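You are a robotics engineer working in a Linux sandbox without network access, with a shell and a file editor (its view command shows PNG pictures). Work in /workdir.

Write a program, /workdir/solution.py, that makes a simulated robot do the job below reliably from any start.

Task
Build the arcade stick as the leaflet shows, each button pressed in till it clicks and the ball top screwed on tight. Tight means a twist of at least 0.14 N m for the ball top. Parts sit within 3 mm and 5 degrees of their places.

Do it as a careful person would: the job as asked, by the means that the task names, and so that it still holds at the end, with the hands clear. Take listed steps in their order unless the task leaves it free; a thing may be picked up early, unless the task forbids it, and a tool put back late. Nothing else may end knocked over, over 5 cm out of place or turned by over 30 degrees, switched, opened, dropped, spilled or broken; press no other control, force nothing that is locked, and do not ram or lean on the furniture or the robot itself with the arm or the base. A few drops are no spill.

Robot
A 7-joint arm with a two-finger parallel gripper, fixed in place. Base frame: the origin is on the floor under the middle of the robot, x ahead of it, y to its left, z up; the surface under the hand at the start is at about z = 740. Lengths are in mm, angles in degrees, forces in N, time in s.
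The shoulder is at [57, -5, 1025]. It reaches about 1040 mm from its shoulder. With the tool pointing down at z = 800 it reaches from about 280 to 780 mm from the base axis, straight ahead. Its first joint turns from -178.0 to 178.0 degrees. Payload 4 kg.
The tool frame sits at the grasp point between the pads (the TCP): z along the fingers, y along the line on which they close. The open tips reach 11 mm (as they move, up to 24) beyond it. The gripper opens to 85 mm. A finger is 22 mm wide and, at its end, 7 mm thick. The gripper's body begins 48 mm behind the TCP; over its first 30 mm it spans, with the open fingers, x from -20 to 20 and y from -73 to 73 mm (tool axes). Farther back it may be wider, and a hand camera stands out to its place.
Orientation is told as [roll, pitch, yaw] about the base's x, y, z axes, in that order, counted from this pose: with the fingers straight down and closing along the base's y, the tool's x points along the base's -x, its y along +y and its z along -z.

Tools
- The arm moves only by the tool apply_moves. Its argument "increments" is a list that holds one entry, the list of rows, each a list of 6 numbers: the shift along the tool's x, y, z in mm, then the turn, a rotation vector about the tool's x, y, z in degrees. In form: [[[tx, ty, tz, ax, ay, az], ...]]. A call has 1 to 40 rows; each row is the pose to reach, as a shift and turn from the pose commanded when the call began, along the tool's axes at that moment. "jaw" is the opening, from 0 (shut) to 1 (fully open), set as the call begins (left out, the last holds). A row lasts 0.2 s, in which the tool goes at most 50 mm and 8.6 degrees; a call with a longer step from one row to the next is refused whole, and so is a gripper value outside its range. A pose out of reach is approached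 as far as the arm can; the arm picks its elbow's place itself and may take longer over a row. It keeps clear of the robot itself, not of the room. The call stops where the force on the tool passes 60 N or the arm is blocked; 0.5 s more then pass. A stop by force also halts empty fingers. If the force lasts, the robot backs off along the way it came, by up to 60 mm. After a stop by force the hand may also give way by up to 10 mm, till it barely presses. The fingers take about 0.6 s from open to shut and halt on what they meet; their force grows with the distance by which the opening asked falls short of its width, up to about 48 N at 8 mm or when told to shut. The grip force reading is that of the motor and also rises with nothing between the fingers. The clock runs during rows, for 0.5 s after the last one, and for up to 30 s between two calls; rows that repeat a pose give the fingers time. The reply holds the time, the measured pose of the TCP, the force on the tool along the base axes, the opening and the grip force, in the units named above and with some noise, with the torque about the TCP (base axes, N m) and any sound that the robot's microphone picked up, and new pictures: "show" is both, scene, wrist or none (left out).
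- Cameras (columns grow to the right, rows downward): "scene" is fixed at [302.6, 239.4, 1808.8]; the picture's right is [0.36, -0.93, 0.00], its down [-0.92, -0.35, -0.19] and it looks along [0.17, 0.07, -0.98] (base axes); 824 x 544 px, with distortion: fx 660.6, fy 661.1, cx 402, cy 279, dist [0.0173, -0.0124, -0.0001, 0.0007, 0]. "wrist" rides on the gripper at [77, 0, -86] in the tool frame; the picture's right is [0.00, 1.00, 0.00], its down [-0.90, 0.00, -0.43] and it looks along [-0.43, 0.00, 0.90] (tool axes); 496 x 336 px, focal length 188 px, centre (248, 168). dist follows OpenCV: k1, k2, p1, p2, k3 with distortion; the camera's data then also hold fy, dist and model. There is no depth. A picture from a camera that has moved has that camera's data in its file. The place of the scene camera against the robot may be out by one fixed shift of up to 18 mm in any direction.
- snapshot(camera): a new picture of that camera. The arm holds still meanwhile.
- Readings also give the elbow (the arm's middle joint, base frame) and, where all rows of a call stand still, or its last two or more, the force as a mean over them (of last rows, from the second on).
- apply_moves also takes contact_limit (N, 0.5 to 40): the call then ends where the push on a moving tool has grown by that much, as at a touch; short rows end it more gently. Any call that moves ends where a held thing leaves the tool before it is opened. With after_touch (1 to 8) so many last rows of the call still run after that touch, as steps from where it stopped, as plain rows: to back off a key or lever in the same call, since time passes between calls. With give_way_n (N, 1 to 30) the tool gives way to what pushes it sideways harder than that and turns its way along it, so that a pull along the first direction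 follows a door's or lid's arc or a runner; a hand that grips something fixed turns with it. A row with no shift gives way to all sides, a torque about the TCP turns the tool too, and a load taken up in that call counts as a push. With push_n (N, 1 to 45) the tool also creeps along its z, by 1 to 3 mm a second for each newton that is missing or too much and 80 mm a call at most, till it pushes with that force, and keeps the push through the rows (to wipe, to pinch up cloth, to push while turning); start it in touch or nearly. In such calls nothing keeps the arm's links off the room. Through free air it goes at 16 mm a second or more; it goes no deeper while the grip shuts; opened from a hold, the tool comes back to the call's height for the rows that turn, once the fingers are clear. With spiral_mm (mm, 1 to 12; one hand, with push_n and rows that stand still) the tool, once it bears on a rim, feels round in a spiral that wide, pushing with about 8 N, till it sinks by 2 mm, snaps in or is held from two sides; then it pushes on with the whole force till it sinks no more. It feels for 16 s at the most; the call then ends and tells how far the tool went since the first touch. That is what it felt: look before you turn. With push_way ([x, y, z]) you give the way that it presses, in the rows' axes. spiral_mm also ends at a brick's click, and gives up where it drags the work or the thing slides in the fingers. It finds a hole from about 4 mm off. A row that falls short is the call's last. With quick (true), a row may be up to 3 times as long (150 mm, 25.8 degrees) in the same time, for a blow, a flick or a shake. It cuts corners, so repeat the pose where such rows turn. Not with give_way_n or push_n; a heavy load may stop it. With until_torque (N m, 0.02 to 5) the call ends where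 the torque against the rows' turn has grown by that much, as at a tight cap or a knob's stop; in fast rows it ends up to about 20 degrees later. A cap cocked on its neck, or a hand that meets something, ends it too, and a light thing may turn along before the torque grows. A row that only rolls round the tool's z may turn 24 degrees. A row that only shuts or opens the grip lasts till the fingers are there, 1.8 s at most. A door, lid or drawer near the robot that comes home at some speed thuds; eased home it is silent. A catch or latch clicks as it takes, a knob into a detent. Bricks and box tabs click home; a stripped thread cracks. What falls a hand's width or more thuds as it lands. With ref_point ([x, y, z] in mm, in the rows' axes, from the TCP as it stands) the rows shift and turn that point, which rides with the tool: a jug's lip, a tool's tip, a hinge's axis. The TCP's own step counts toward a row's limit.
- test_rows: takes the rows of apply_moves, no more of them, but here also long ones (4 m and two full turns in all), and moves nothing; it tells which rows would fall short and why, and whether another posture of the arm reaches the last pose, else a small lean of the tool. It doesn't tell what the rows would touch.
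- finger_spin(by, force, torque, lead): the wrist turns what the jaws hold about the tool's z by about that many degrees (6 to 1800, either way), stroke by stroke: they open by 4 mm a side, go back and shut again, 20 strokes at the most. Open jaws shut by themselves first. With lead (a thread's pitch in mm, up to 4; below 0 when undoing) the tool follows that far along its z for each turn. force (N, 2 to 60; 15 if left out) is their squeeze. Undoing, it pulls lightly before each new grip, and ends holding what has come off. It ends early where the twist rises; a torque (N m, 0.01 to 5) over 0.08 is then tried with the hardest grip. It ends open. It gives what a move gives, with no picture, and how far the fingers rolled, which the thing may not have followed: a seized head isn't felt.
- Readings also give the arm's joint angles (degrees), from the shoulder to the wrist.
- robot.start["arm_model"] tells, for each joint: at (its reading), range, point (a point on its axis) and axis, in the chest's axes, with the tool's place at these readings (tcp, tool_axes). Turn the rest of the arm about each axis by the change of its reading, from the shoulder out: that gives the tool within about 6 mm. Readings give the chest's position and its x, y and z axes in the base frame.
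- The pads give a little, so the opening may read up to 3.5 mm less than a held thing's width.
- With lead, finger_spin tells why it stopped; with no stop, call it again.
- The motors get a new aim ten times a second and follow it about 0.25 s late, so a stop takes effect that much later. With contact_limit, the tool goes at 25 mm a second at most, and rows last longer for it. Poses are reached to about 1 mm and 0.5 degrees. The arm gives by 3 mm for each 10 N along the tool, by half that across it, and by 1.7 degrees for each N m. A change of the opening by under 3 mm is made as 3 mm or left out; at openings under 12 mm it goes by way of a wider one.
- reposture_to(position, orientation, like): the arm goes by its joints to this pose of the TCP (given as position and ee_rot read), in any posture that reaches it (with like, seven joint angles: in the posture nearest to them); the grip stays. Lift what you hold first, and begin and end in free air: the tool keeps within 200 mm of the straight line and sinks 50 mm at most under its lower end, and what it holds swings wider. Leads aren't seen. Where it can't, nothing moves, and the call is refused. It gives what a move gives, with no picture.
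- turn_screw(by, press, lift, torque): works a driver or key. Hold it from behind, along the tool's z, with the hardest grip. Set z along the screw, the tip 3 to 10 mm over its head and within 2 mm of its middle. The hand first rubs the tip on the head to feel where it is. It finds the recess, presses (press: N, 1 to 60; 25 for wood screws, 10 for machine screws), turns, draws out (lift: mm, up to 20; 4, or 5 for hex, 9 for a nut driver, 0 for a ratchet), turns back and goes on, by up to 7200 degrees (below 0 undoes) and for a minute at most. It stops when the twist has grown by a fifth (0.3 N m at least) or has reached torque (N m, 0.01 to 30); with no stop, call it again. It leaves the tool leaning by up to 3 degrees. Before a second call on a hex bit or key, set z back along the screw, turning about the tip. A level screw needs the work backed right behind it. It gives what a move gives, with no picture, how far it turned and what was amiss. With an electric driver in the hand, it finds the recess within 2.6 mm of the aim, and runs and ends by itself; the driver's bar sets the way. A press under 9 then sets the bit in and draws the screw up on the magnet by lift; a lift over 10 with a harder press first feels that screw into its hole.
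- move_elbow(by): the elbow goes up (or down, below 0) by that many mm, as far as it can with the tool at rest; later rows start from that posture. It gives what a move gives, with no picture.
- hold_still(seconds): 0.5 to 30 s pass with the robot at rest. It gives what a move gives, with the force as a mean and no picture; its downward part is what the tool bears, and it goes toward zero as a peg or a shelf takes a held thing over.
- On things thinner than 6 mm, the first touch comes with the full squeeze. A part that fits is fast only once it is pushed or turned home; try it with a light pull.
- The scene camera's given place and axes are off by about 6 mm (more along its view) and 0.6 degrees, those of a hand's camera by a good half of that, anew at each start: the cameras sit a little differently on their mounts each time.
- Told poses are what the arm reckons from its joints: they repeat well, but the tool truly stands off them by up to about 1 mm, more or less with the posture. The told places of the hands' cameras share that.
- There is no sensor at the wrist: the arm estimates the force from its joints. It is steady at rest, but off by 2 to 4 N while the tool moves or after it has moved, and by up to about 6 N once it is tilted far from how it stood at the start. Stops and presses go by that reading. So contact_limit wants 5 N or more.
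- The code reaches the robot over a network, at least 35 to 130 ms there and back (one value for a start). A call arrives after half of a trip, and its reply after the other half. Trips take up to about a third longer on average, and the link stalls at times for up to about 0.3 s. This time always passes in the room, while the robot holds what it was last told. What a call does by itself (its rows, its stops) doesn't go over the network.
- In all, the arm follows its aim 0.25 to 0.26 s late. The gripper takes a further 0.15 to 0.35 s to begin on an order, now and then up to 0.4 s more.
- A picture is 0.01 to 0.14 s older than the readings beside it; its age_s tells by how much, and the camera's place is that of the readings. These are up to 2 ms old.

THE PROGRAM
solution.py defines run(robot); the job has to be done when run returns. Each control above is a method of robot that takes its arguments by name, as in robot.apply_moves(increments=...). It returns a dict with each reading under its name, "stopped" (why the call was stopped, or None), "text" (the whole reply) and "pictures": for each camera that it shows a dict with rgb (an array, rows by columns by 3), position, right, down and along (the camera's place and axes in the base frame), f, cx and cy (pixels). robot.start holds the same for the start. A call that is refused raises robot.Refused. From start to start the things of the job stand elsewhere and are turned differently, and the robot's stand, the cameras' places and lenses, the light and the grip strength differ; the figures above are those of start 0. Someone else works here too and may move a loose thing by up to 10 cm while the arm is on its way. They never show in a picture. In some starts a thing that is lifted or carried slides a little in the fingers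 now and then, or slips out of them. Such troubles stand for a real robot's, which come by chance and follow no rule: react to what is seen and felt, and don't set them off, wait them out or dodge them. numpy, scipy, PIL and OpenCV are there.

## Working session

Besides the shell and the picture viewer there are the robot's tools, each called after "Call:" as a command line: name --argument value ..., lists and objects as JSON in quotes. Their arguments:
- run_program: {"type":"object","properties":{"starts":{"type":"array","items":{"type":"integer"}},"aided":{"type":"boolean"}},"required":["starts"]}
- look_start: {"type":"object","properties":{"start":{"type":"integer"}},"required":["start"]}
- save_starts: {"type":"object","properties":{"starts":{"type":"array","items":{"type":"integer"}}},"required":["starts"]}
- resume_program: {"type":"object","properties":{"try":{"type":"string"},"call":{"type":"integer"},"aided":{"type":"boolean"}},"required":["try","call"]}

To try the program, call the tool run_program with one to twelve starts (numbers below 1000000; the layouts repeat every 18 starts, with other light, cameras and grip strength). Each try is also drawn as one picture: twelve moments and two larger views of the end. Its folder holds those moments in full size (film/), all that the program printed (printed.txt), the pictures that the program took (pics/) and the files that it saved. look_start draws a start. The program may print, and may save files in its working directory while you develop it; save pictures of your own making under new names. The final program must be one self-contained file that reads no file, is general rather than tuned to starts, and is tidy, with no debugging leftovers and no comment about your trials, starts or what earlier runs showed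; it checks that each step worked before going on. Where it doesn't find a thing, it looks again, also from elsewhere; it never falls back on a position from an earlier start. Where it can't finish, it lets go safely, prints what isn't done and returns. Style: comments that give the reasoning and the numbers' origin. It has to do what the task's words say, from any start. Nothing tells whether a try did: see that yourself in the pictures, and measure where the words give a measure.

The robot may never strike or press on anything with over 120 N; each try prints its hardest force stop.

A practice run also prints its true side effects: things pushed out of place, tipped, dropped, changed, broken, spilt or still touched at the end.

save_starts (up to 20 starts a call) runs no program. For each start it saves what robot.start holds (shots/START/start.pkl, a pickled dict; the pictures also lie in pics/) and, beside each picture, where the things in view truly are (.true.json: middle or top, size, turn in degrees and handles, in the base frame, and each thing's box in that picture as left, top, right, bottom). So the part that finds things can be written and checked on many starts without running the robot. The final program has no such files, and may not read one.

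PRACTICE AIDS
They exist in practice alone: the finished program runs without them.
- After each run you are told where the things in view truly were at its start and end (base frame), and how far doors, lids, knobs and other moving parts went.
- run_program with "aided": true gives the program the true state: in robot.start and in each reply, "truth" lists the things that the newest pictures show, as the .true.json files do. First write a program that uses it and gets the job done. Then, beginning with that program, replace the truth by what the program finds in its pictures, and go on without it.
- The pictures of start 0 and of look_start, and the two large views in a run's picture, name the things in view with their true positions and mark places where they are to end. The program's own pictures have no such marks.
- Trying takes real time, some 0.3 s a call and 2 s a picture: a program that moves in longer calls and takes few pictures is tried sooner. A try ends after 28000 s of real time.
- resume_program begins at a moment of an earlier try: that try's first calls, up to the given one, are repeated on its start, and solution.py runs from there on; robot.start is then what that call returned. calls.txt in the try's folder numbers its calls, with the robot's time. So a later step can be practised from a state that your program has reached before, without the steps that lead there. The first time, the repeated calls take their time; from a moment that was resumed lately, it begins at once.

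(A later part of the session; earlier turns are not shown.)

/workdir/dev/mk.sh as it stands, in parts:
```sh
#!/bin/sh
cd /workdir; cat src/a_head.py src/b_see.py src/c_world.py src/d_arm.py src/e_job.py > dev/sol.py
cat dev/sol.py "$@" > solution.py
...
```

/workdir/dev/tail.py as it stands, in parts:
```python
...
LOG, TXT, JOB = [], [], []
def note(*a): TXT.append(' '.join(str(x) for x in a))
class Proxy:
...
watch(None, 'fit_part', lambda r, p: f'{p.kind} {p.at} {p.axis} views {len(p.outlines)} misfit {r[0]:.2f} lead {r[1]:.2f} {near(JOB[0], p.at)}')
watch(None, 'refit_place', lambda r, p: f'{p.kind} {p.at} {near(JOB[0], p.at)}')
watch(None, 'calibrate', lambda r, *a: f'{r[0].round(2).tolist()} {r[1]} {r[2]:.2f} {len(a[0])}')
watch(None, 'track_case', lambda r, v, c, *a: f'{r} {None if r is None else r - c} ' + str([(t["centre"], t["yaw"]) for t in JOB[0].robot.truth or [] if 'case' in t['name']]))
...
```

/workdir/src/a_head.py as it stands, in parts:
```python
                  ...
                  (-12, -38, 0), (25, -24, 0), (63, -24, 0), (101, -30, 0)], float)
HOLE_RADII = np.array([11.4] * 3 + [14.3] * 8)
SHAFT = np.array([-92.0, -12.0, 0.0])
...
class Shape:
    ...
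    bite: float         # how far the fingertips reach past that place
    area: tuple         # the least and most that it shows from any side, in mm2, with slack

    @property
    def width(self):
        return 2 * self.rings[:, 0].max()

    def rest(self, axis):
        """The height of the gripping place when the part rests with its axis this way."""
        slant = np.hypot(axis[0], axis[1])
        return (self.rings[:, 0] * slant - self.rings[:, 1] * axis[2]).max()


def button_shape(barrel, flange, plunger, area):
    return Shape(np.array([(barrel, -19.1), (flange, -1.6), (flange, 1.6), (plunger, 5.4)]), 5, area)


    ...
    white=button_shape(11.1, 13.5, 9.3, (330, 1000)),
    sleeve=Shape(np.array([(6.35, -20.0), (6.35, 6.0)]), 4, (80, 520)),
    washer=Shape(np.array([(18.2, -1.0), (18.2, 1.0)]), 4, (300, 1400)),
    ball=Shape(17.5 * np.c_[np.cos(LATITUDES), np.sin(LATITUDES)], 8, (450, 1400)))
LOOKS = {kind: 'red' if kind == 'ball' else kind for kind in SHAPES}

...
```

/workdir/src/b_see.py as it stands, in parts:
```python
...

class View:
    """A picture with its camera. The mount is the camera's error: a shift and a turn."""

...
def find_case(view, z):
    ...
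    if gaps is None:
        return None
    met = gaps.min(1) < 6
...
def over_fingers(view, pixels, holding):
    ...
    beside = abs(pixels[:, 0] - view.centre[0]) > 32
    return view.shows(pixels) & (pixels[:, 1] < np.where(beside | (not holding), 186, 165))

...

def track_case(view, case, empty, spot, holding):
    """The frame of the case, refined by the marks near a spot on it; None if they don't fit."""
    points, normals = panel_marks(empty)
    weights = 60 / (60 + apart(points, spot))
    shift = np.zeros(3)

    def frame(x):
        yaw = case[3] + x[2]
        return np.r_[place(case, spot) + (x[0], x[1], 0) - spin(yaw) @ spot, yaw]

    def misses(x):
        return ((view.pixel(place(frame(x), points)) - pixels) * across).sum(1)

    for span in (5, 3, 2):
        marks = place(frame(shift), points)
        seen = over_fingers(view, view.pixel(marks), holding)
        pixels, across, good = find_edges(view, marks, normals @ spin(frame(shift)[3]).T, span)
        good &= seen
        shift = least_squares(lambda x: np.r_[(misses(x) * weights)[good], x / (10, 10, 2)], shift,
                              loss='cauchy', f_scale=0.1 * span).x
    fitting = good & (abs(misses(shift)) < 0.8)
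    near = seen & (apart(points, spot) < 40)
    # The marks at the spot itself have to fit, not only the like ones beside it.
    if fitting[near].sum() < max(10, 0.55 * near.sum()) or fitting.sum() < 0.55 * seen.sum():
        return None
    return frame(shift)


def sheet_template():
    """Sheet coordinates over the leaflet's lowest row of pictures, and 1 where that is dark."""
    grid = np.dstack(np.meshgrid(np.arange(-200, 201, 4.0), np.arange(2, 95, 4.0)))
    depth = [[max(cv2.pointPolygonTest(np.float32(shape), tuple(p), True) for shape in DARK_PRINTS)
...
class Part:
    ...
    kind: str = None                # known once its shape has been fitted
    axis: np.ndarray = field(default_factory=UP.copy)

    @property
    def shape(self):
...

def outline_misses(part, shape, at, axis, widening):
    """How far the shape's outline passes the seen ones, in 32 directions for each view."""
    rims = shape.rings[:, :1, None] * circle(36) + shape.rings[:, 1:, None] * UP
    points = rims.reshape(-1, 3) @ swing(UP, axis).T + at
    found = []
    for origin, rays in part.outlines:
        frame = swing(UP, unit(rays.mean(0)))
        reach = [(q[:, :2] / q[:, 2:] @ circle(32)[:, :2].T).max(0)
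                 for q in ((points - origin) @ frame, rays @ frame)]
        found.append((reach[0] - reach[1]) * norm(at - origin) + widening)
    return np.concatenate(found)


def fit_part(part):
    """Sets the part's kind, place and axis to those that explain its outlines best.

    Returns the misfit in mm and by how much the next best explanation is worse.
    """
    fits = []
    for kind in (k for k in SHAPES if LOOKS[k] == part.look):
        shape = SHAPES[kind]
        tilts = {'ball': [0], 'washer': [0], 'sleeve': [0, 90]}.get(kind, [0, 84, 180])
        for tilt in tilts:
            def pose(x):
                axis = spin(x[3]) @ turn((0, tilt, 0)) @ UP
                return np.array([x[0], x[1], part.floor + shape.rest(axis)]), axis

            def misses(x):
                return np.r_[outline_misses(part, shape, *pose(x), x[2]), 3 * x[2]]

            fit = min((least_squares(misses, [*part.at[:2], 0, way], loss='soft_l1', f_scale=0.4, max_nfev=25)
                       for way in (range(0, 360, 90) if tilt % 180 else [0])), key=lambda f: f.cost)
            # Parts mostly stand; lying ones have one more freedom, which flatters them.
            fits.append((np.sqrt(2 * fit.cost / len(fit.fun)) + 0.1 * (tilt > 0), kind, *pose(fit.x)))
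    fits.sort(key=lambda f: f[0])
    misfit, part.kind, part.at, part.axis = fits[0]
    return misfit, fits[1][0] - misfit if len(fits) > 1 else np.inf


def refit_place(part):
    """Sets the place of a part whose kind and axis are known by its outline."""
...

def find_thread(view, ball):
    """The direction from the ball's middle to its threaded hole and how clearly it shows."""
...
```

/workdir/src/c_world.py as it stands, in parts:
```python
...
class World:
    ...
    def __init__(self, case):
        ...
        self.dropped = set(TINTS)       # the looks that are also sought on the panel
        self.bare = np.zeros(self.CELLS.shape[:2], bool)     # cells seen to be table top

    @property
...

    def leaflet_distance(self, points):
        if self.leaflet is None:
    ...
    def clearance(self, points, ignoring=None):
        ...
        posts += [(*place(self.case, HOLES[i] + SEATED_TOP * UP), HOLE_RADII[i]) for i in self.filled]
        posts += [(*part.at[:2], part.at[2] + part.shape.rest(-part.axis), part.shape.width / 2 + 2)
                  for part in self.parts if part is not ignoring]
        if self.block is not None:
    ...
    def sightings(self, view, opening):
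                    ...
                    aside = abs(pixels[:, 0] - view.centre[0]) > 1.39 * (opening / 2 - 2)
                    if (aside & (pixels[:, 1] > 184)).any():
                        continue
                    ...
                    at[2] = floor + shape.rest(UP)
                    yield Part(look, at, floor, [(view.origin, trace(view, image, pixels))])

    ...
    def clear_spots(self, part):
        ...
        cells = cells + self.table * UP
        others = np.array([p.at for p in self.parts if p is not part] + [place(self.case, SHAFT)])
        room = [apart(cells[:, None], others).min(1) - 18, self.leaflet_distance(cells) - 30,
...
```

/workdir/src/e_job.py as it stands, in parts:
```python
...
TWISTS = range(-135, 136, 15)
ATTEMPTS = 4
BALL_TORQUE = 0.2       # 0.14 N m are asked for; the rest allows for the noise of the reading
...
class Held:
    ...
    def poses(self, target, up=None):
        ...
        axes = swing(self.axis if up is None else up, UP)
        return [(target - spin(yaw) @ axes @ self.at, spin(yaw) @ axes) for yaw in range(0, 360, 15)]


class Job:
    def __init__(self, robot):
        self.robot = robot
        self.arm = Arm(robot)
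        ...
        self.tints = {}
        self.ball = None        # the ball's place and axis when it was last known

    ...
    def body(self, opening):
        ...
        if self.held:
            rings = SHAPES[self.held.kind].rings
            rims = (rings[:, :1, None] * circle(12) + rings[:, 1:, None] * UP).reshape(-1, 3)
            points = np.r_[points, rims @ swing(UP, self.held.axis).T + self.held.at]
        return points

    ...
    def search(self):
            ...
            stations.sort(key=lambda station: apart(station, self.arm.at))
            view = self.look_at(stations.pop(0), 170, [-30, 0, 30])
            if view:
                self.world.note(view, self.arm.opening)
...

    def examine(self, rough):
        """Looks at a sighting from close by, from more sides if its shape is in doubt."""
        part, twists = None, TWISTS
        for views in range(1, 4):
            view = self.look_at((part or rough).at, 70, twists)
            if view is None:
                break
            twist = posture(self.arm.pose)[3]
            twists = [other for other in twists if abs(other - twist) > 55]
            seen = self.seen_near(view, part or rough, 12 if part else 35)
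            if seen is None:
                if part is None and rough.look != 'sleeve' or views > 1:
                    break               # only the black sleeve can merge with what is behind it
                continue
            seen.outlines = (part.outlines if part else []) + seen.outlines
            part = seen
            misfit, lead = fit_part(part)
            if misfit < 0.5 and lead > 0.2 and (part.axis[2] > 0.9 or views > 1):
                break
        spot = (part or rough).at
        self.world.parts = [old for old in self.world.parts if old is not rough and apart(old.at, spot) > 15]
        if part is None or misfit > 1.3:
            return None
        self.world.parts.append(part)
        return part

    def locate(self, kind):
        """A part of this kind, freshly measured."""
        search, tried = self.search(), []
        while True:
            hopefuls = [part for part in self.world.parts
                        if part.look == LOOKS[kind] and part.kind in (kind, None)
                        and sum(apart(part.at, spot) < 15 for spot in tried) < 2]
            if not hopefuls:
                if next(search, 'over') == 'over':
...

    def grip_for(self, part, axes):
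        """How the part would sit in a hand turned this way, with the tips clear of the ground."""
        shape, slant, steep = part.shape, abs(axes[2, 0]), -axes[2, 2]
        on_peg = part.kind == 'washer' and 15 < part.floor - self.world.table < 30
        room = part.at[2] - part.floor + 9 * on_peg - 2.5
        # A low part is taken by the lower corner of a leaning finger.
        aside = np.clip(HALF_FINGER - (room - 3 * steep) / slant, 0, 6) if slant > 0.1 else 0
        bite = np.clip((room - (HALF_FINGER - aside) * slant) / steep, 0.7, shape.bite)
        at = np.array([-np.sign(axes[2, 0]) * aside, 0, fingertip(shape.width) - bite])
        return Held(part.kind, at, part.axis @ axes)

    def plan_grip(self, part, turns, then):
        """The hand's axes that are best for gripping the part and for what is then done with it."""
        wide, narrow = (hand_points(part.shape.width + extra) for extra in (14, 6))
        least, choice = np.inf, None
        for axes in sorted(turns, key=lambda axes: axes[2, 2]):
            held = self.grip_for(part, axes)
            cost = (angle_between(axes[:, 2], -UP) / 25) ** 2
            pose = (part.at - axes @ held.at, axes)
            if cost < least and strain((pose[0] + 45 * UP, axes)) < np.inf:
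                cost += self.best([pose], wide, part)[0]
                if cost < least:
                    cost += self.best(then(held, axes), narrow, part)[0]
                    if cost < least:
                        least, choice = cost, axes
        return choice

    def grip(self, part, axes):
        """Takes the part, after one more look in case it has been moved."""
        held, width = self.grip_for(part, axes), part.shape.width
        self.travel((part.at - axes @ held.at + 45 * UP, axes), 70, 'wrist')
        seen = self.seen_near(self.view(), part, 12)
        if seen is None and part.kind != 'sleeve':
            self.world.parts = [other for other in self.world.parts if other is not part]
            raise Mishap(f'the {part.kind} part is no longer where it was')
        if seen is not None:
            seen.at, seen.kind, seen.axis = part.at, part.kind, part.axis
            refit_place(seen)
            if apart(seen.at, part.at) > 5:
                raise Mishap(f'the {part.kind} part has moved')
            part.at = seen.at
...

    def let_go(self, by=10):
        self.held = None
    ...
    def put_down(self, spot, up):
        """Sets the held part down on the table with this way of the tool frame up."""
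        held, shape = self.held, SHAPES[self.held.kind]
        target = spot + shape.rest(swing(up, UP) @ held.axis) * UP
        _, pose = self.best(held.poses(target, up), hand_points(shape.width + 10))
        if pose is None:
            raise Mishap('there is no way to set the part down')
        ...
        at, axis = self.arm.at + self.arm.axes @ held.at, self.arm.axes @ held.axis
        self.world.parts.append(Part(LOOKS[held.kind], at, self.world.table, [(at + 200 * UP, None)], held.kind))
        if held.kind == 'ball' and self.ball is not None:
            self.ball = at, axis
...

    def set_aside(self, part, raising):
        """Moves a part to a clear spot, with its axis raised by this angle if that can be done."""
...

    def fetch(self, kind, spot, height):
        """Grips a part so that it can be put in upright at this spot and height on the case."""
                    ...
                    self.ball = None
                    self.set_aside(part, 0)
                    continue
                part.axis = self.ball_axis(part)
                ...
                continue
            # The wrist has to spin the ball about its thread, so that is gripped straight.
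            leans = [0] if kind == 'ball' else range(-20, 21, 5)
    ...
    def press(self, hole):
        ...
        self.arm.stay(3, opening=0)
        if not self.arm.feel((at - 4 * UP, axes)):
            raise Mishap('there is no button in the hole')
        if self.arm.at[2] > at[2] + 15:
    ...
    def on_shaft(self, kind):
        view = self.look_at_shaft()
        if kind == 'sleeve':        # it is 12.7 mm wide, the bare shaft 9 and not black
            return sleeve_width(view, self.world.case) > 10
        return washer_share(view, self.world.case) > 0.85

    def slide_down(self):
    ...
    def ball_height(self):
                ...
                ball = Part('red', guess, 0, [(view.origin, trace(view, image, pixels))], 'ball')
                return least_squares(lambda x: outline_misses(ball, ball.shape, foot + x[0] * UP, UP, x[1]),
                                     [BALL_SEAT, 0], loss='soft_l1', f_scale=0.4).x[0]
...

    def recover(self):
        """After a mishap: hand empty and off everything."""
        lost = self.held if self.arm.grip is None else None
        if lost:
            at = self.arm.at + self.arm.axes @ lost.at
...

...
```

```bash
cd /workdir; python - <<'E'
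def sub(s, a, b, new):
    i=s.index(a); j=s.index(b,i); return s[:i]+new+s[j:]
def rep(s, a, b):
    assert a in s, a
    return s.replace(a,b)
s=open('src/a_head.py').read()
s=rep(s,"[11.4] * 3 + [14.3] * 8","[11.7] * 3 + [14.6] * 8")
s=rep(s,"LOOKS = {","BUTTONS = [*TINTS, 'white']\nLOOKS = {")
open('src/a_head.py','w').write(s)

s=open('src/b_see.py').read()
s=sub(s,"def track_case","def sheet_template",'''def track_case(view, case, empty, spot, holding):
    """The frame of the case, refined by the marks near a spot on it; None if they don't fit."""
    points, normals = panel_marks(empty)
    weights = 60 / (60 + apart(points, spot))
    guess = np.zeros(4)     # a shift, a turn about the spot, and how much blur widens the dark

    def frame(x):
        yaw = case[3] + x[2]
        return np.r_[place(case, spot) + (x[0], x[1], 0) - spin(yaw) @ spot, yaw]

    def marks(x):
        return place(frame(x), points + x[3] * normals)

    def misses(x):
        return ((view.pixel(marks(x)) - pixels) * across).sum(1)

    for span in (5, 3, 2):
        seen = over_fingers(view, view.pixel(marks(guess)), holding)
        pixels, across, good = find_edges(view, marks(guess), normals @ spin(frame(guess)[3]).T, span)
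        good &= seen
        guess = least_squares(lambda x: np.r_[(misses(x) * weights)[good], x / (10, 10, 2, 1)], guess,
                              loss='cauchy', f_scale=0.1 * span).x
    fitting = good & (abs(misses(guess)) < 0.8)
    near = seen & (apart(points, spot) < 40)
    # The marks at the spot itself have to fit, not only the like ones beside it.
    if fitting[near].sum() < max(10, 0.55 * near.sum()) or fitting.sum() < 0.5 * seen.sum():
        return None
    return frame(guess)


''')
s=rep(s,'''    axis: np.ndarray = field(default_factory=UP.copy)
''','''    axis: np.ndarray = field(default_factory=UP.copy)
    propped: bool = False           # whether it may lean on something or sit in a hole
''')
s=rep(s,'''    @property
    def seen_from(self):''','''    @property
    def handle(self):
        """Where along its axis it is taken, and its width there."""
        if self.kind in BUTTONS and self.axis[2] < -0.5:    # on its head: by the barrel's end
            return -14.0, 2 * self.shape.rings[0, 0]
        return 0.0, self.shape.width

    @property
    def seen_from(self):''')
s=sub(s,"def outline_misses","def find_thread",'''def outline_misses(part, shape, at, axis, widening):
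    """How far the shape's outline passes the seen ones: a row of 32 directions for each view."""
    points = shape.points(axis, 36) + at
    if axis[2] > 0.5:       # what has sunk into a hole doesn't show
        points += np.maximum(part.floor - points[:, 2:], 0) * axis / axis[2]
    found = []
    for origin, rays in part.outlines:
        frame = swing(UP, unit(rays.mean(0)))
        reach = [(q[:, :2] / q[:, 2:] @ circle(32)[:, :2].T).max(0)
                 for q in ((points - origin) @ frame, rays @ frame)]
        found.append((reach[0] - reach[1]) * norm(at - origin) + widening)
    return np.array(found)


def fit_outlines(part, shape, pose, start):
    """Fits pose(x), a place and an axis, to the outlines. Returns the misfit in mm and those."""
    def misses(x):      # the last number is the blur's widening, which has to stay small
        return np.r_[outline_misses(part, shape, *pose(x), x[-1]).ravel(), 3 * x[-1]]

    fit = least_squares(misses, [*start, 0], loss='soft_l1', f_scale=0.4, max_nfev=25)
    return np.sqrt(2 * fit.cost / len(fit.fun)), *pose(fit.x)


def fit_part(part):
    """Sets the part's kind, place and axis to those that explain its outlines best.

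    Returns the misfit in mm and by how much the next best explanation is worse.
    """
    fits = []
    for kind in (k for k in SHAPES if LOOKS[k] == part.look):
        shape = SHAPES[kind]
        for tilt in shape.tilts[:1] if kind == 'ball' else shape.tilts:
            def resting(x):
                axis = spin(x[2]) @ turn((0, tilt, 0)) @ UP
                return np.array([x[0], x[1], part.floor + shape.rest(axis)]), axis

            misfit, at, axis = min((fit_outlines(part, shape, resting, [*part.at[:2], way])
                                    for way in (range(0, 360, 90) if tilt % 180 else [0])), key=lambda f: f[0])
            # Parts mostly stand; lying ones have one more freedom, which flatters them.
            fits.append((misfit + 0.1 * (0 < tilt < 180), kind, at, axis))
    if part.propped and len(part.outlines) > 1 and min(fit[0] for fit in fits) > 0.5:
        for index, (_, kind, at, axis) in enumerate(fits):
            free = fit_outlines(part, SHAPES[kind], lambda x: (x[:3], turn(4 * x[3:6]) @ axis), [*at, 0, 0, 0])
            fits[index] = min(fits[index], (free[0] + 0.15, kind, *free[1:]), key=lambda f: f[0])
    fits.sort(key=lambda f: f[0])
    misfit, part.kind, part.at, part.axis = fits[0]
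    rivals = [fit[0] for fit in fits if fit[1] != part.kind or angle_between(fit[3], part.axis) > 25]
    return misfit, min(rivals, default=np.inf) - misfit


def spoilt_view(part):
    """The number of a view whose outline glare or something behind has spoilt, or None."""
    errors = outline_misses(part, part.shape, part.at, part.axis, 0).std(1)
    return errors.argmax() if errors.max() > max(0.7, 1.8 * errors.min()) else None


''')
open('src/b_see.py','w').write(s)

s=open('src/a_head.py').read()
s=rep(s,'''with slack

''','''with slack
    tilts: tuple        # the tilts of its axis at which it rests

''')
s=rep(s,'''    def rest(self, axis):''','''    def points(self, axis, count):
        rims = self.rings[:, :1, None] * circle(count) + self.rings[:, 1:, None] * UP
        return rims.reshape(-1, 3) @ swing(UP, axis).T

    def rest(self, axis):''')
s=rep(s,"(plunger, 5.4)]), 5, area)","(plunger, 5.4)]),\n                 5, area, (0, 84, 180))")
s=rep(s,"4, (80, 520))","4, (80, 520), (0, 90))")
s=rep(s,"4, (300, 1400))","4, (300, 1400), (0,))")
s=rep(s,"8, (450, 1400)))","8, (450, 1400), (0, 54, 104)))")
open('src/a_head.py','w').write(s)

s=open('src/c_world.py').read()
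s=rep(s,'''        self.bare = np.zeros(self.CELLS.shape[:2], bool)     # cells seen to be table top
''','''        self.votes = np.zeros(self.CELLS.shape[:2])     # above 0 where mostly seen as table top
        self.top = np.float32(case[:2] + 200 * circle(8)[:, :2])        # the outline of the top
''')
s=rep(s,'''    def leaflet_distance''','''    def inside(self, point):
        """How far a point lies inside the table top, as far as that has been seen."""
        return cv2.pointPolygonTest(self.top, tuple(point[:2].tolist()), True)

    def leaflet_distance''')
s=rep(s,"part.shape.width / 2 + 2)\n","\n                   part.shape.width / 2 + 2 + 8 * norm(part.axis[:2]))\n")
s=s.replace("part.shape.rest(-part.axis), \n","part.shape.rest(-part.axis),\n")
s=rep(s,"                    yield Part(look, at, floor, [(view.origin, trace(view, image, pixels))])",
"""                    yield Part(look, at, floor, [(view.origin, trace(view, image, pixels))],
                               propped=floor > self.table or share['wood'] > 0.1)""")
s=sub(s,"    def note(","        others = np.array",'''    def note_furniture(self, view, bare):
        """Updates the outline of the table top and the place of the block."""
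        cells = self.CELLS + self.table * UP
        seen = view.sample(bare, cells)
        steep = apart(cells, view.origin) < 2.2 * (view.origin[2] - self.table)
        self.votes += steep * ((seen > 0) - 0.4 * (seen < 0))
        # Light spots on the floor are small, or don't reach as far as the case.
        pieces = [self.CELLS[p[:, 1], p[:, 0]]
                  for p in patches(ndimage.binary_opening(self.votes > 0, np.ones((3, 3))), 150)]
        pieces = [piece for piece in pieces if apart(piece, self.case[:3]).min() < 260]
        if pieces:
            self.top = cv2.convexHull(np.float32(np.concatenate(pieces)[:, :2]))
        for pixels in patches(likeness(view, 'wood') > 0, 400):
            middle, sides, yaw = cv2.minAreaRect(np.float32(view.on_plane(pixels, self.table + 12)[:, :2]))
            if abs(max(sides) - 183) < 15 and abs(min(sides) - 63) < 15:
                self.block = np.array([*middle, self.table + 12, yaw + 90 * (sides[1] > sides[0])])

    def note(self, view, opening=None):
        """Adds what a picture shows, and returns the parts that it shows."""
        bare = likeness(view, 'table')
        if opening is not None:
            bare[FINGER_ROW:] = np.maximum(bare[FINGER_ROW:], 0)    # the fingers are no evidence
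        self.note_furniture(view, bare)
        seen = list(self.sightings(view, opening))
        for part in seen:
            # The scene camera's places are out by up to 30 mm.
            known = [old for old in self.parts if apart(old.at, part.at)
                     < (35 if old.look == part.look and max(old.seen_from, part.seen_from) > 500 else 22)]
            # Of two sightings of one part, the nearer one is kept.
            if not any(old.look == part.look and old.seen_from < part.seen_from for old in known):
                self.parts = [old for old in self.parts if old not in known] + [part]
        if opening is not None:     # a part is gone if a near view shows bare table all round its place
            self.parts = [part for part in self.parts if apart(part.at, view.origin) > 200 or not (
                view.sample(bare, part.at + np.array([5 * circle(8), 12 * circle(8)])) > 0).all()]
        return seen

    def clear_spots(self, part):
        """Places for setting a part down, well inside the table and the arm's reach, best first."""
        cells = self.CELLS[abs(apart(self.CELLS, SHOULDER) - 530) < 120][::3] + self.table * UP
        cells = cells[[self.inside(cell) > 65 for cell in cells]]
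''')
s=s.replace("(pixels[:, 1] > 184)","(pixels[:, 1] >= FINGER_ROW)")
open('src/c_world.py','w').write(s)
s=open('src/b_see.py').read()
s=rep(s,"class View:","FINGER_ROW = 185        # the fingers show in the hand picture from this row down\n\n\nclass View:")
s=rep(s,"(not holding), 186, 165)","(not holding), FINGER_ROW, FINGER_ROW - 20)")
open('src/b_see.py','w').write(s)

s=open('src/e_job.py').read()
s=sub(s,"            rings = SHAPES[self.held.kind].rings","        return points","            points = np.r_[points, SHAPES[self.held.kind].points(self.held.axis, 12) + self.held.at]\n")
s=rep(s,'''        self.ball = None        # the''','''        self.misgrips = []      # hand poses at which a grip has failed
        self.ball = None        # the''')
s=rep(s,'''            view = self.look_at(stations.pop(0), 170, [-30, 0, 30])
''','''            station = stations.pop(0)
            view = self.world.inside(station) > -20 and self.look_at(station, 170, [-30, 0, 30])
''')
s=sub(s,"    def examine","    def locate",'''    def examine(self, rough):
        """Looks at a sighting from close by, and slantwise from more sides if it is in doubt."""
        part, twists = None, TWISTS
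        for views in range(4):
            view = self.look_at((part or rough).at, 70, twists, -20 * (views % 2))
            if view is None:
                break
            twist = posture(self.arm.pose)[3]
            twists = [other for other in twists if abs(other - twist) > 40]
            seen = self.seen_near(view, part or rough, 25 if part else 35)
            if seen is None:
                # Only a black part is apt to merge with what is behind it.
                if part is None and (rough.look in BUTTONS or views):
                    break
                continue
            seen.outlines = (part.outlines if part else []) + seen.outlines
            part = seen
            misfit, lead = fit_part(part)
            if spoilt_view(part) is not None:
                del part.outlines[spoilt_view(part)]
                misfit, lead = fit_part(part)
            if misfit < 0.55 and lead > 0.2 and (part.axis[2] > 0.9 or len(part.outlines) > 1):
                break
        spot = (part or rough).at
        self.world.parts = [old for old in self.world.parts if old is not rough and apart(old.at, spot) > 18]
        if part is None or misfit > 1.3:
            return None
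        self.world.parts.append(part)
        return part

''')
s=rep(s,'''part.kind in (kind, None)
''','''part.kind in (kind, None)
                        and self.world.inside(part.at) > 15     # dark gaps along its edge look like parts
''')
s=sub(s,"    def grip_for","    def let_go",'''    def grip_for(self, part, axes):
        """How the part would sit in a hand turned this way, with the tips clear of the ground."""
        (offset, width), slant, steep = part.handle, abs(axes[2, 0]), -axes[2, 2]
        on_peg = part.kind == 'washer' and 15 < part.floor - self.world.table < 30
        room = part.at[2] - part.floor + 9 * on_peg - 2.5
        if offset:      # there the flange counts as the ground
            room = -offset - 3.5
        # A low part is taken by the lower corner of a leaning finger.
        aside = np.clip(HALF_FINGER - (room - 3 * steep) / slant, 0, 6) if slant > 0.1 else 0
        bite = np.clip((room - (HALF_FINGER - aside) * slant) / steep, 0.7, part.shape.bite)
        at = np.array([-np.sign(axes[2, 0]) * aside, 0, fingertip(width) - bite])
        return Held(part.kind, at - offset * part.axis @ axes, part.axis @ axes)

    def plan_grip(self, part, turns, then):
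        """The hand's axes that are best for gripping the part and for what is then done with it."""
        wide, narrow = (hand_points(part.shape.width + extra) for extra in (14, 6))
        least, choice = np.inf, None
        for axes in sorted(turns, key=lambda axes: axes[2, 2]):
            held = self.grip_for(part, axes)
            pose, later = (part.at - axes @ held.at, axes), then(held, axes)
            cost = sum((angle_between(turned[:, 2], -UP) / 35) ** 2 for turned in (axes, later[0][1]))
            cost += 30 * sum(apart(at, pose[0]) < 20 and norm(turn_vector(other.T @ axes)) < 25
                             for at, other in self.misgrips)
            if cost < least and strain((pose[0] + 45 * UP, axes)) < np.inf:
                cost += self.best([pose], wide, part)[0]
                if cost < least:
                    cost += self.best(later, narrow, part)[0]
                    if cost < least:
                        least, choice = cost, axes
        return choice

    def look_again(self, part):
        """Corrects the part's place by the picture just taken, in case it has been moved."""
        view = self.view()
        seen = self.seen_near(view, part, 20)
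        if seen is None:
            if part in self.world.parts and (part.kind not in BUTTONS or part.axis[2] < 0.9):
                return      # glare or a dark background may hide it; bare table would have shown
            self.world.parts = [other for other in self.world.parts if other is not part]
            raise Mishap(f'the {part.kind} part is no longer where it was')
        misfit, at, _ = fit_outlines(seen, part.shape, lambda x: (np.r_[x[:2], part.at[2]], part.axis), part.at[:2])
        if apart(at, part.at) > (4 if misfit < 0.7 else 8):
            self.world.parts = [other for other in self.world.parts if other is not part] + [seen]
            raise Mishap(f'the {part.kind} part has moved')
        if misfit < 0.7:
            part.at = at

    def grip(self, part, axes):
        held, width = self.grip_for(part, axes), part.handle[1]
        self.travel((part.at - axes @ held.at + 45 * UP, axes), 70, 'wrist')
        self.look_again(part)
        goal = part.at - axes @ held.at
        self.misgrips.append((goal, axes))
        self.arm.go((goal + 35 * UP, axes), 3, opening=part.shape.width + 14)
        # What lies flat on the ground is only caught by tips that brush the ground.
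        self.arm.feel((goal - 2.5 * (part.at[2] - part.floor < 4) * UP, axes), 9)
        if self.arm.at[2] > goal[2] + 2.5:
            raise Mishap(f'the fingers met something on the way down to the {part.kind} part')
        self.arm.stay(5, opening=0)
        self.world.parts = [other for other in self.world.parts if apart(other.at, part.at) > 18]
        if not width - 3.5 < self.arm.opening < part.shape.width + 2.5:
            self.arm.open(part.shape.width + 14)
            self.world.parts.append(part)
            raise Mishap(f'the fingers missed the {part.kind} part')
        self.misgrips.pop()
        # The fingers centre it between them; along them it stays where it stood.
        self.held = Held(part.kind, (part.at - self.arm.at) @ self.arm.axes * (1, 0, 1), part.axis @ self.arm.axes)
        self.arm.grip = self.arm.opening
        self.arm.rise(20)

''')
s=sub(s,"    def set_aside","    def fetch",'''    def set_aside(self, part):
        """Moves a part to a clear spot, and on the way raises its axis as far as that can be done."""
        tilt = angle_between(part.axis, UP)
        anyhow = [tool_axes(part.at, twist, lean) for twist in TWISTS for lean in range(-50, 51, 10)]
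        # To raise it the fingers have to close along the hinge of that turn.
        along = [spin(heading(part.axis) + side) @ POINTING_DOWN @ turn((0, lean, 0))
                 for side in (0, 180) for lean in range(-55, 56, 5)] if 12 < tilt < 168 else anyhow
        choices = [(rest, along) for rest in part.shape.tilts if tilt - 100 < rest < tilt - 12]
        choices.append((None, anyhow if part.kind == 'ball' else along))
        for (rest, turns), spot in product(choices, self.world.clear_spots(part)[:200:40]):
            def way_up(held, axes):
                if rest is None:
                    return UP @ axes
                return min((turn((0, side * rest, 0)) @ held.axis for side in (-1, 1)), key=lambda up: up[2])

            axes = self.plan_grip(part, turns, lambda held, axes: held.resting(spot, way_up(held, axes)))
            if axes is not None:
                self.grip(part, axes)
                return self.put_down(spot, way_up(self.held, axes))
        raise Mishap(f'the {part.kind} part lies where it can not be gripped')

''')
s=rep(s,'''        held, shape = self.held, SHAPES[self.held.kind]
        target = spot + shape.rest(swing(up, UP) @ held.axis) * UP
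        _, pose = self.best(held.poses(target, up), hand_points(shape.width + 10))
''','''        held = self.held
        _, pose = self.best(held.resting(spot, up), hand_points(self.arm.opening + 6))
''')
s=rep(s,'''for yaw in range(0, 360, 15)]
''','''for yaw in range(0, 360, 15)]

    def resting(self, spot, up):
        """Hand poses in which the part touches the table at this spot."""
        return self.poses(spot + SHAPES[self.kind].rest(swing(up, UP) @ self.axis) * UP, up)
''')
s=sub(s,"                    self.set_aside(part, 0)\n                    continue","            # The wrist has",'''                    self.set_aside(part)
                    continue
                part.axis = self.ball_axis(part)
                self.ball = part.at, part.axis
            if angle_between(part.axis, UP) > 12 or part.at[2] - part.floor < 10 and kind in BUTTONS:
                self.set_aside(part)
                continue
''')
s=rep(s,"self.set_aside(part, 0)","self.set_aside(part)")
s=rep(s,"> 10\n        return washer","> 4\n        return washer")
s=rep(s,"# it is 12.7 mm wide, the bare shaft 9 and not black","# the bare shaft is not black at all")
s=rep(s,'''        if not self.arm.feel((at - 4 * UP, axes)):
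            raise''','''        self.arm.feel((at - 12 * UP, axes))
        if self.arm.at[2] < at[2] - 4:
            raise''')
s=sub(s,"    def recover","    def attempt",'''    def recover(self):
        """After a mishap: gets the hand empty and off everything."""
        lost = self.held if self.arm.grip is None else None
        if lost:
            self.held, self.ball = None, None
            at = self.arm.at + self.arm.axes @ lost.at
            at[2] = self.world.floor(at) + 15
            self.world.dropped.add(LOOKS[lost.kind])
            self.world.expect(lost.kind, at)
        self.arm.rise(40)
        if self.held:
            here = Part(LOOKS[self.held.kind], self.arm.at, self.world.table, [])
            self.put_down(self.world.clear_spots(here)[0], self.held.axis)

''')
s=rep(s,"        self.world.parts.append(Part(LOOKS[held.kind], at, self.world.table, [(at + 200 * UP, None)], held.kind))\n","        self.world.expect(held.kind, at)\n")
s=s.replace("ATTEMPTS = 4","ATTEMPTS = 6")
open('src/e_job.py','w').write(s)
s=open('src/c_world.py').read()
s=rep(s,'''    def leaflet_distance''','''    def floor(self, point):
        """The height of the panel or the table under a point."""
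        return self.case[2] if (abs(local(self.case, point)[:2]) < CASE_HALF).all() else self.table

    def expect(self, kind, at):
        """Lists a part that has left the fingers here; any sighting of it will replace that."""
        self.parts.append(Part(LOOKS[kind], at, self.floor(at), [(at + 2000 * UP, None)], kind))

    def leaflet_distance''')
open('src/c_world.py','w').write(s)

s=open('dev/tail.py').read()
s=sub(s,"watch(None, 'refit_place'","watch(None, 'calibrate'","watch(Job, 'look_again', lambda r, j, p: f'{p.kind} {p.at} {near(j, p.at)}')\n")
open('dev/tail.py','w').write(s)
open('dev/drop.py','w').write('''

DROP = dict(white=.4, red=.2, yellow=.2, green=.2, blue=.2, sleeve=.6, washer=.6, ball=0.)
_follow, RNG, DONE = Arm.follow, [], {}
def follow(self, poses, *a, **k):
    j = JOB[0]
    if j.held and any(f.function == 'line_up' for f in inspect.stack(0)) and id(j.held) not in DONE:
        if not RNG: RNG.append(np.random.default_rng(int(abs(j.robot.start['position'][0]) * 10 + abs(j.robot.start['position'][1]) * 1000)))
        rng = RNG[0]; step = j.steps[0][0]; DONE[id(j.held)] = j.held
        if step not in DONE and rng.random() < DROP[j.held.kind]:
            DONE[step] = 1
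            n = rng.integers(2, len(poses) + 1); _follow(self, poses[:n])
            lean = rng.choice([0, 25, 45, 45])
            if lean:
                at, ax = self.pose; pose = (at + 20 * UP, ax @ turn((0, lean, 0)))
                if strain(pose) < np.inf and j.world.clearance(j.body(60) @ pose[1].T + pose[0]) > 8: _follow(self, route(self.pose, pose, 20))
            self.grip = None; self.stay(3, opening=self.opening + 14); self.stay(3, opening=0)
            raise Mishap(f'INJECTED drop lean {lean}')
    return _follow(self, poses, *a, **k)
Arm.follow = follow
''')
E
grep -n "def ball_height" -A12 src/e_job.py | tail -6; python - <<'E'
s=open('/workdir/src/e_job.py').read()
a=s.index("                return least_squares(lambda x: outline_misses(ball"); b=s.index("        return None",a)
s=s[:a]+"                return fit_outlines(ball, ball.shape, lambda x: (foot + x[0] * UP, UP), [BALL_SEAT])[1][2] - foot[2]\n"+s[b:]
open('/workdir/src/e_job.py','w').write(s)
E
sh dev/mk.sh dev/tail.py dev/drop.py; cat > /tmp/t.py <<'E'
from rp import *
import time
L=log('014_14'); d=L[216]; j=job(d); w=j.world
w.note(j.scene(pic(L[0],'scene')))
print(w.inside(w.case), len(w.parts))
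w.parts=[p for p in w.parts if apart(p.at,np.array([560,165,0]))>30]
for n in (213,214,215):
    p=min(w.note(view(L[n]),85),key=lambda p:apart(p.at,np.array([560,165,0])))
    if n>213: p.outlines=q.outlines+p.outlines
    q=p; t=time.time(); print(fit_part(p),p.at,p.axis,spoilt_view(p),time.time()-t)
p.propped=True; t=time.time(); print(fit_part(p),p.at,p.axis,time.time()-t)
p.propped=False; fit_part(p); w.parts=[x for x in w.parts if apart(x.at,p.at)>30]+[p]
def grip(part,axes): j.held=j.grip_for(part,axes); print('grip',posture((part.at,axes)),j.held)
def put(spot,up): print('put',spot,up, posture(j.best(j.held.resting(spot,up),hand_points(36))[1]))
j.grip,j.put_down=grip,put
t=time.time(); j.set_aside(p); print(time.time()-t)
for kind,tilt in (('red',84),('white',84),('sleeve',90),('ball',104),('ball',54)):
  for az in (0,100,200):
    p.kind=kind; p.axis=spin(az)@turn((0,tilt,0))@UP; p.at[2]=w.table+p.shape.rest(p.axis); print(kind,tilt,az); j.set_aside(p)
E
./py /tmp/t.py 2>&1 | cut -c1-170
```

```text
572-                return least_squares(lambda x: outline_misses(ball, ball.shape, foot + x[0] * UP, UP, x[1]),
573-                                     [BALL_SEAT, 0], loss='soft_l1', f_scale=0.4).x[0]
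574-        return None
575-
576-    def mount_ball(self, again):
577-        height = self.ball_height() if again else None
216.57255823114252 14
(np.float64(0.3368197393592317), np.float64(0.14795477162079013)) [558.8 169.  743.3] [ 0.  0. -1.] None 0.20319128036499023
(np.float64(0.3308227979784633), np.float64(0.18424599329428998)) [558.6 169.2 743.3] [ 0.  0. -1.] None 0.3136026859283447
(np.float64(0.6460344139291663), np.float64(0.15311515640239548)) [558.6 169.4 743.3] [ 0. -0. -1.] 2 0.7498989105224609
(np.float64(0.6460344153614638), np.float64(0.15311515566332656)) [558.6 169.4 743.3] [-0.  0. -1.] 0.776707649230957
grip [ 558.6  169.4  743.3 -105.    48.3  -12.9] Held(kind='red', at=array([-10.7,   0. ,  30.5]), axis=array([-0.8,  0. ,  0.6]))
put [560.  160.  737.9] [-0.7  0.  -0.7] [567.6 131.6 768.  -89.5 -46.   -0.4]
2.133476734161377
red 84 0
grip [558.6 169.4 754.5 -18.8  -9.6 -28.4] Held(kind='red', at=array([ 0. ,  0. , 19.3]), axis=array([ 0.8, -0. , -0.6]))
Traceback (most recent call last):
  File "/tmp/t.py", line 19, in <module>
    p.kind=kind; p.axis=spin(az)@turn((0,tilt,0))@UP; p.at[2]=w.table+p.shape.rest(p.axis); print(kind,tilt,az); j.set_aside(p)
                                                                                                                 ~~~~~~~~~~~^^^
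  File "/workdir/dev/sol.py", line 1265, in set_aside
    return self.put_down(spot, way_up(self.held, axes))
           ~~~~~~~~~~~~~^^^^^^^^^^^^^^^^^^^^^^^^^^^^^^^
  File "/tmp/t.py", line 14, in put
    def put(spot,up): print('put',spot,up, posture(j.best(j.held.resting(spot,up),hand_points(36))[1]))
                                           ~~~~~~~^^^^^^^^^^^^^^^^^^^^^^^^^^^^^^^^^^^^^^^^^^^^^^^^^^^^
  File "/workdir/dev/sol.py", line 794, in posture
    at, axes = pose
    ^^^^^^^^
TypeError: cannot unpack non-iterable NoneType object
```

```bash
cd /workdir && ls && ls src dev && wc -l src/*.py && cat /tmp/t.py
```

```text
dev
pics
py
runs
shots
solution.py
src
start0
dev:
arm0.py
base.py
drop.py
e1.py
e2.py
e3.py
e4.py
e5.py
exp1.py
falses.py
geo.py
l.png
m0.png
m12.png
m6.png
mk.sh
mont.py
panel.npy
pics.py
rp.py
s.png
sheet.py
slides.py
sol.py
sum.sh
t.py
t1.py
t2.py
tail.py
truth.py
vis.py

src:
a_head.py
b_see.py
c_world.py
d_arm.py
e_job.py
  160 src/a_head.py
  405 src/b_see.py
  168 src/c_world.py
  151 src/d_arm.py
  651 src/e_job.py
 1535 total
from rp import *
import time
L=log('014_14'); d=L[216]; j=job(d); w=j.world
w.note(j.scene(pic(L[0],'scene')))
print(w.inside(w.case), len(w.parts))
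w.parts=[p for p in w.parts if apart(p.at,np.array([560,165,0]))>30]
for n in (213,214,215):
    p=min(w.note(view(L[n]),85),key=lambda p:apart(p.at,np.array([560,165,0])))
    if n>213: p.outlines=q.outlines+p.outlines
    q=p; t=time.time(); print(fit_part(p),p.at,p.axis,spoilt_view(p),time.time()-t)
p.propped=True; t=time.time(); print(fit_part(p),p.at,p.axis,time.time()-t)
p.propped=False; fit_part(p); w.parts=[x for x in w.parts if apart(x.at,p.at)>30]+[p]
def grip(part,axes): j.held=j.grip_for(part,axes); print('grip',posture((part.at,axes)),j.held)
def put(spot,up): print('put',spot,up, posture(j.best(j.held.resting(spot,up),hand_points(36))[1]))
j.grip,j.put_down=grip,put
t=time.time(); j.set_aside(p); print(time.time()-t)
for kind,tilt in (('red',84),('white',84),('sleeve',90),('ball',104),('ball',54)):
  for az in (0,100,200):
    p.kind=kind; p.axis=spin(az)@turn((0,tilt,0))@UP; p.at[2]=w.table+p.shape.rest(p.axis); print(kind,tilt,az); j.set_aside(p)
```

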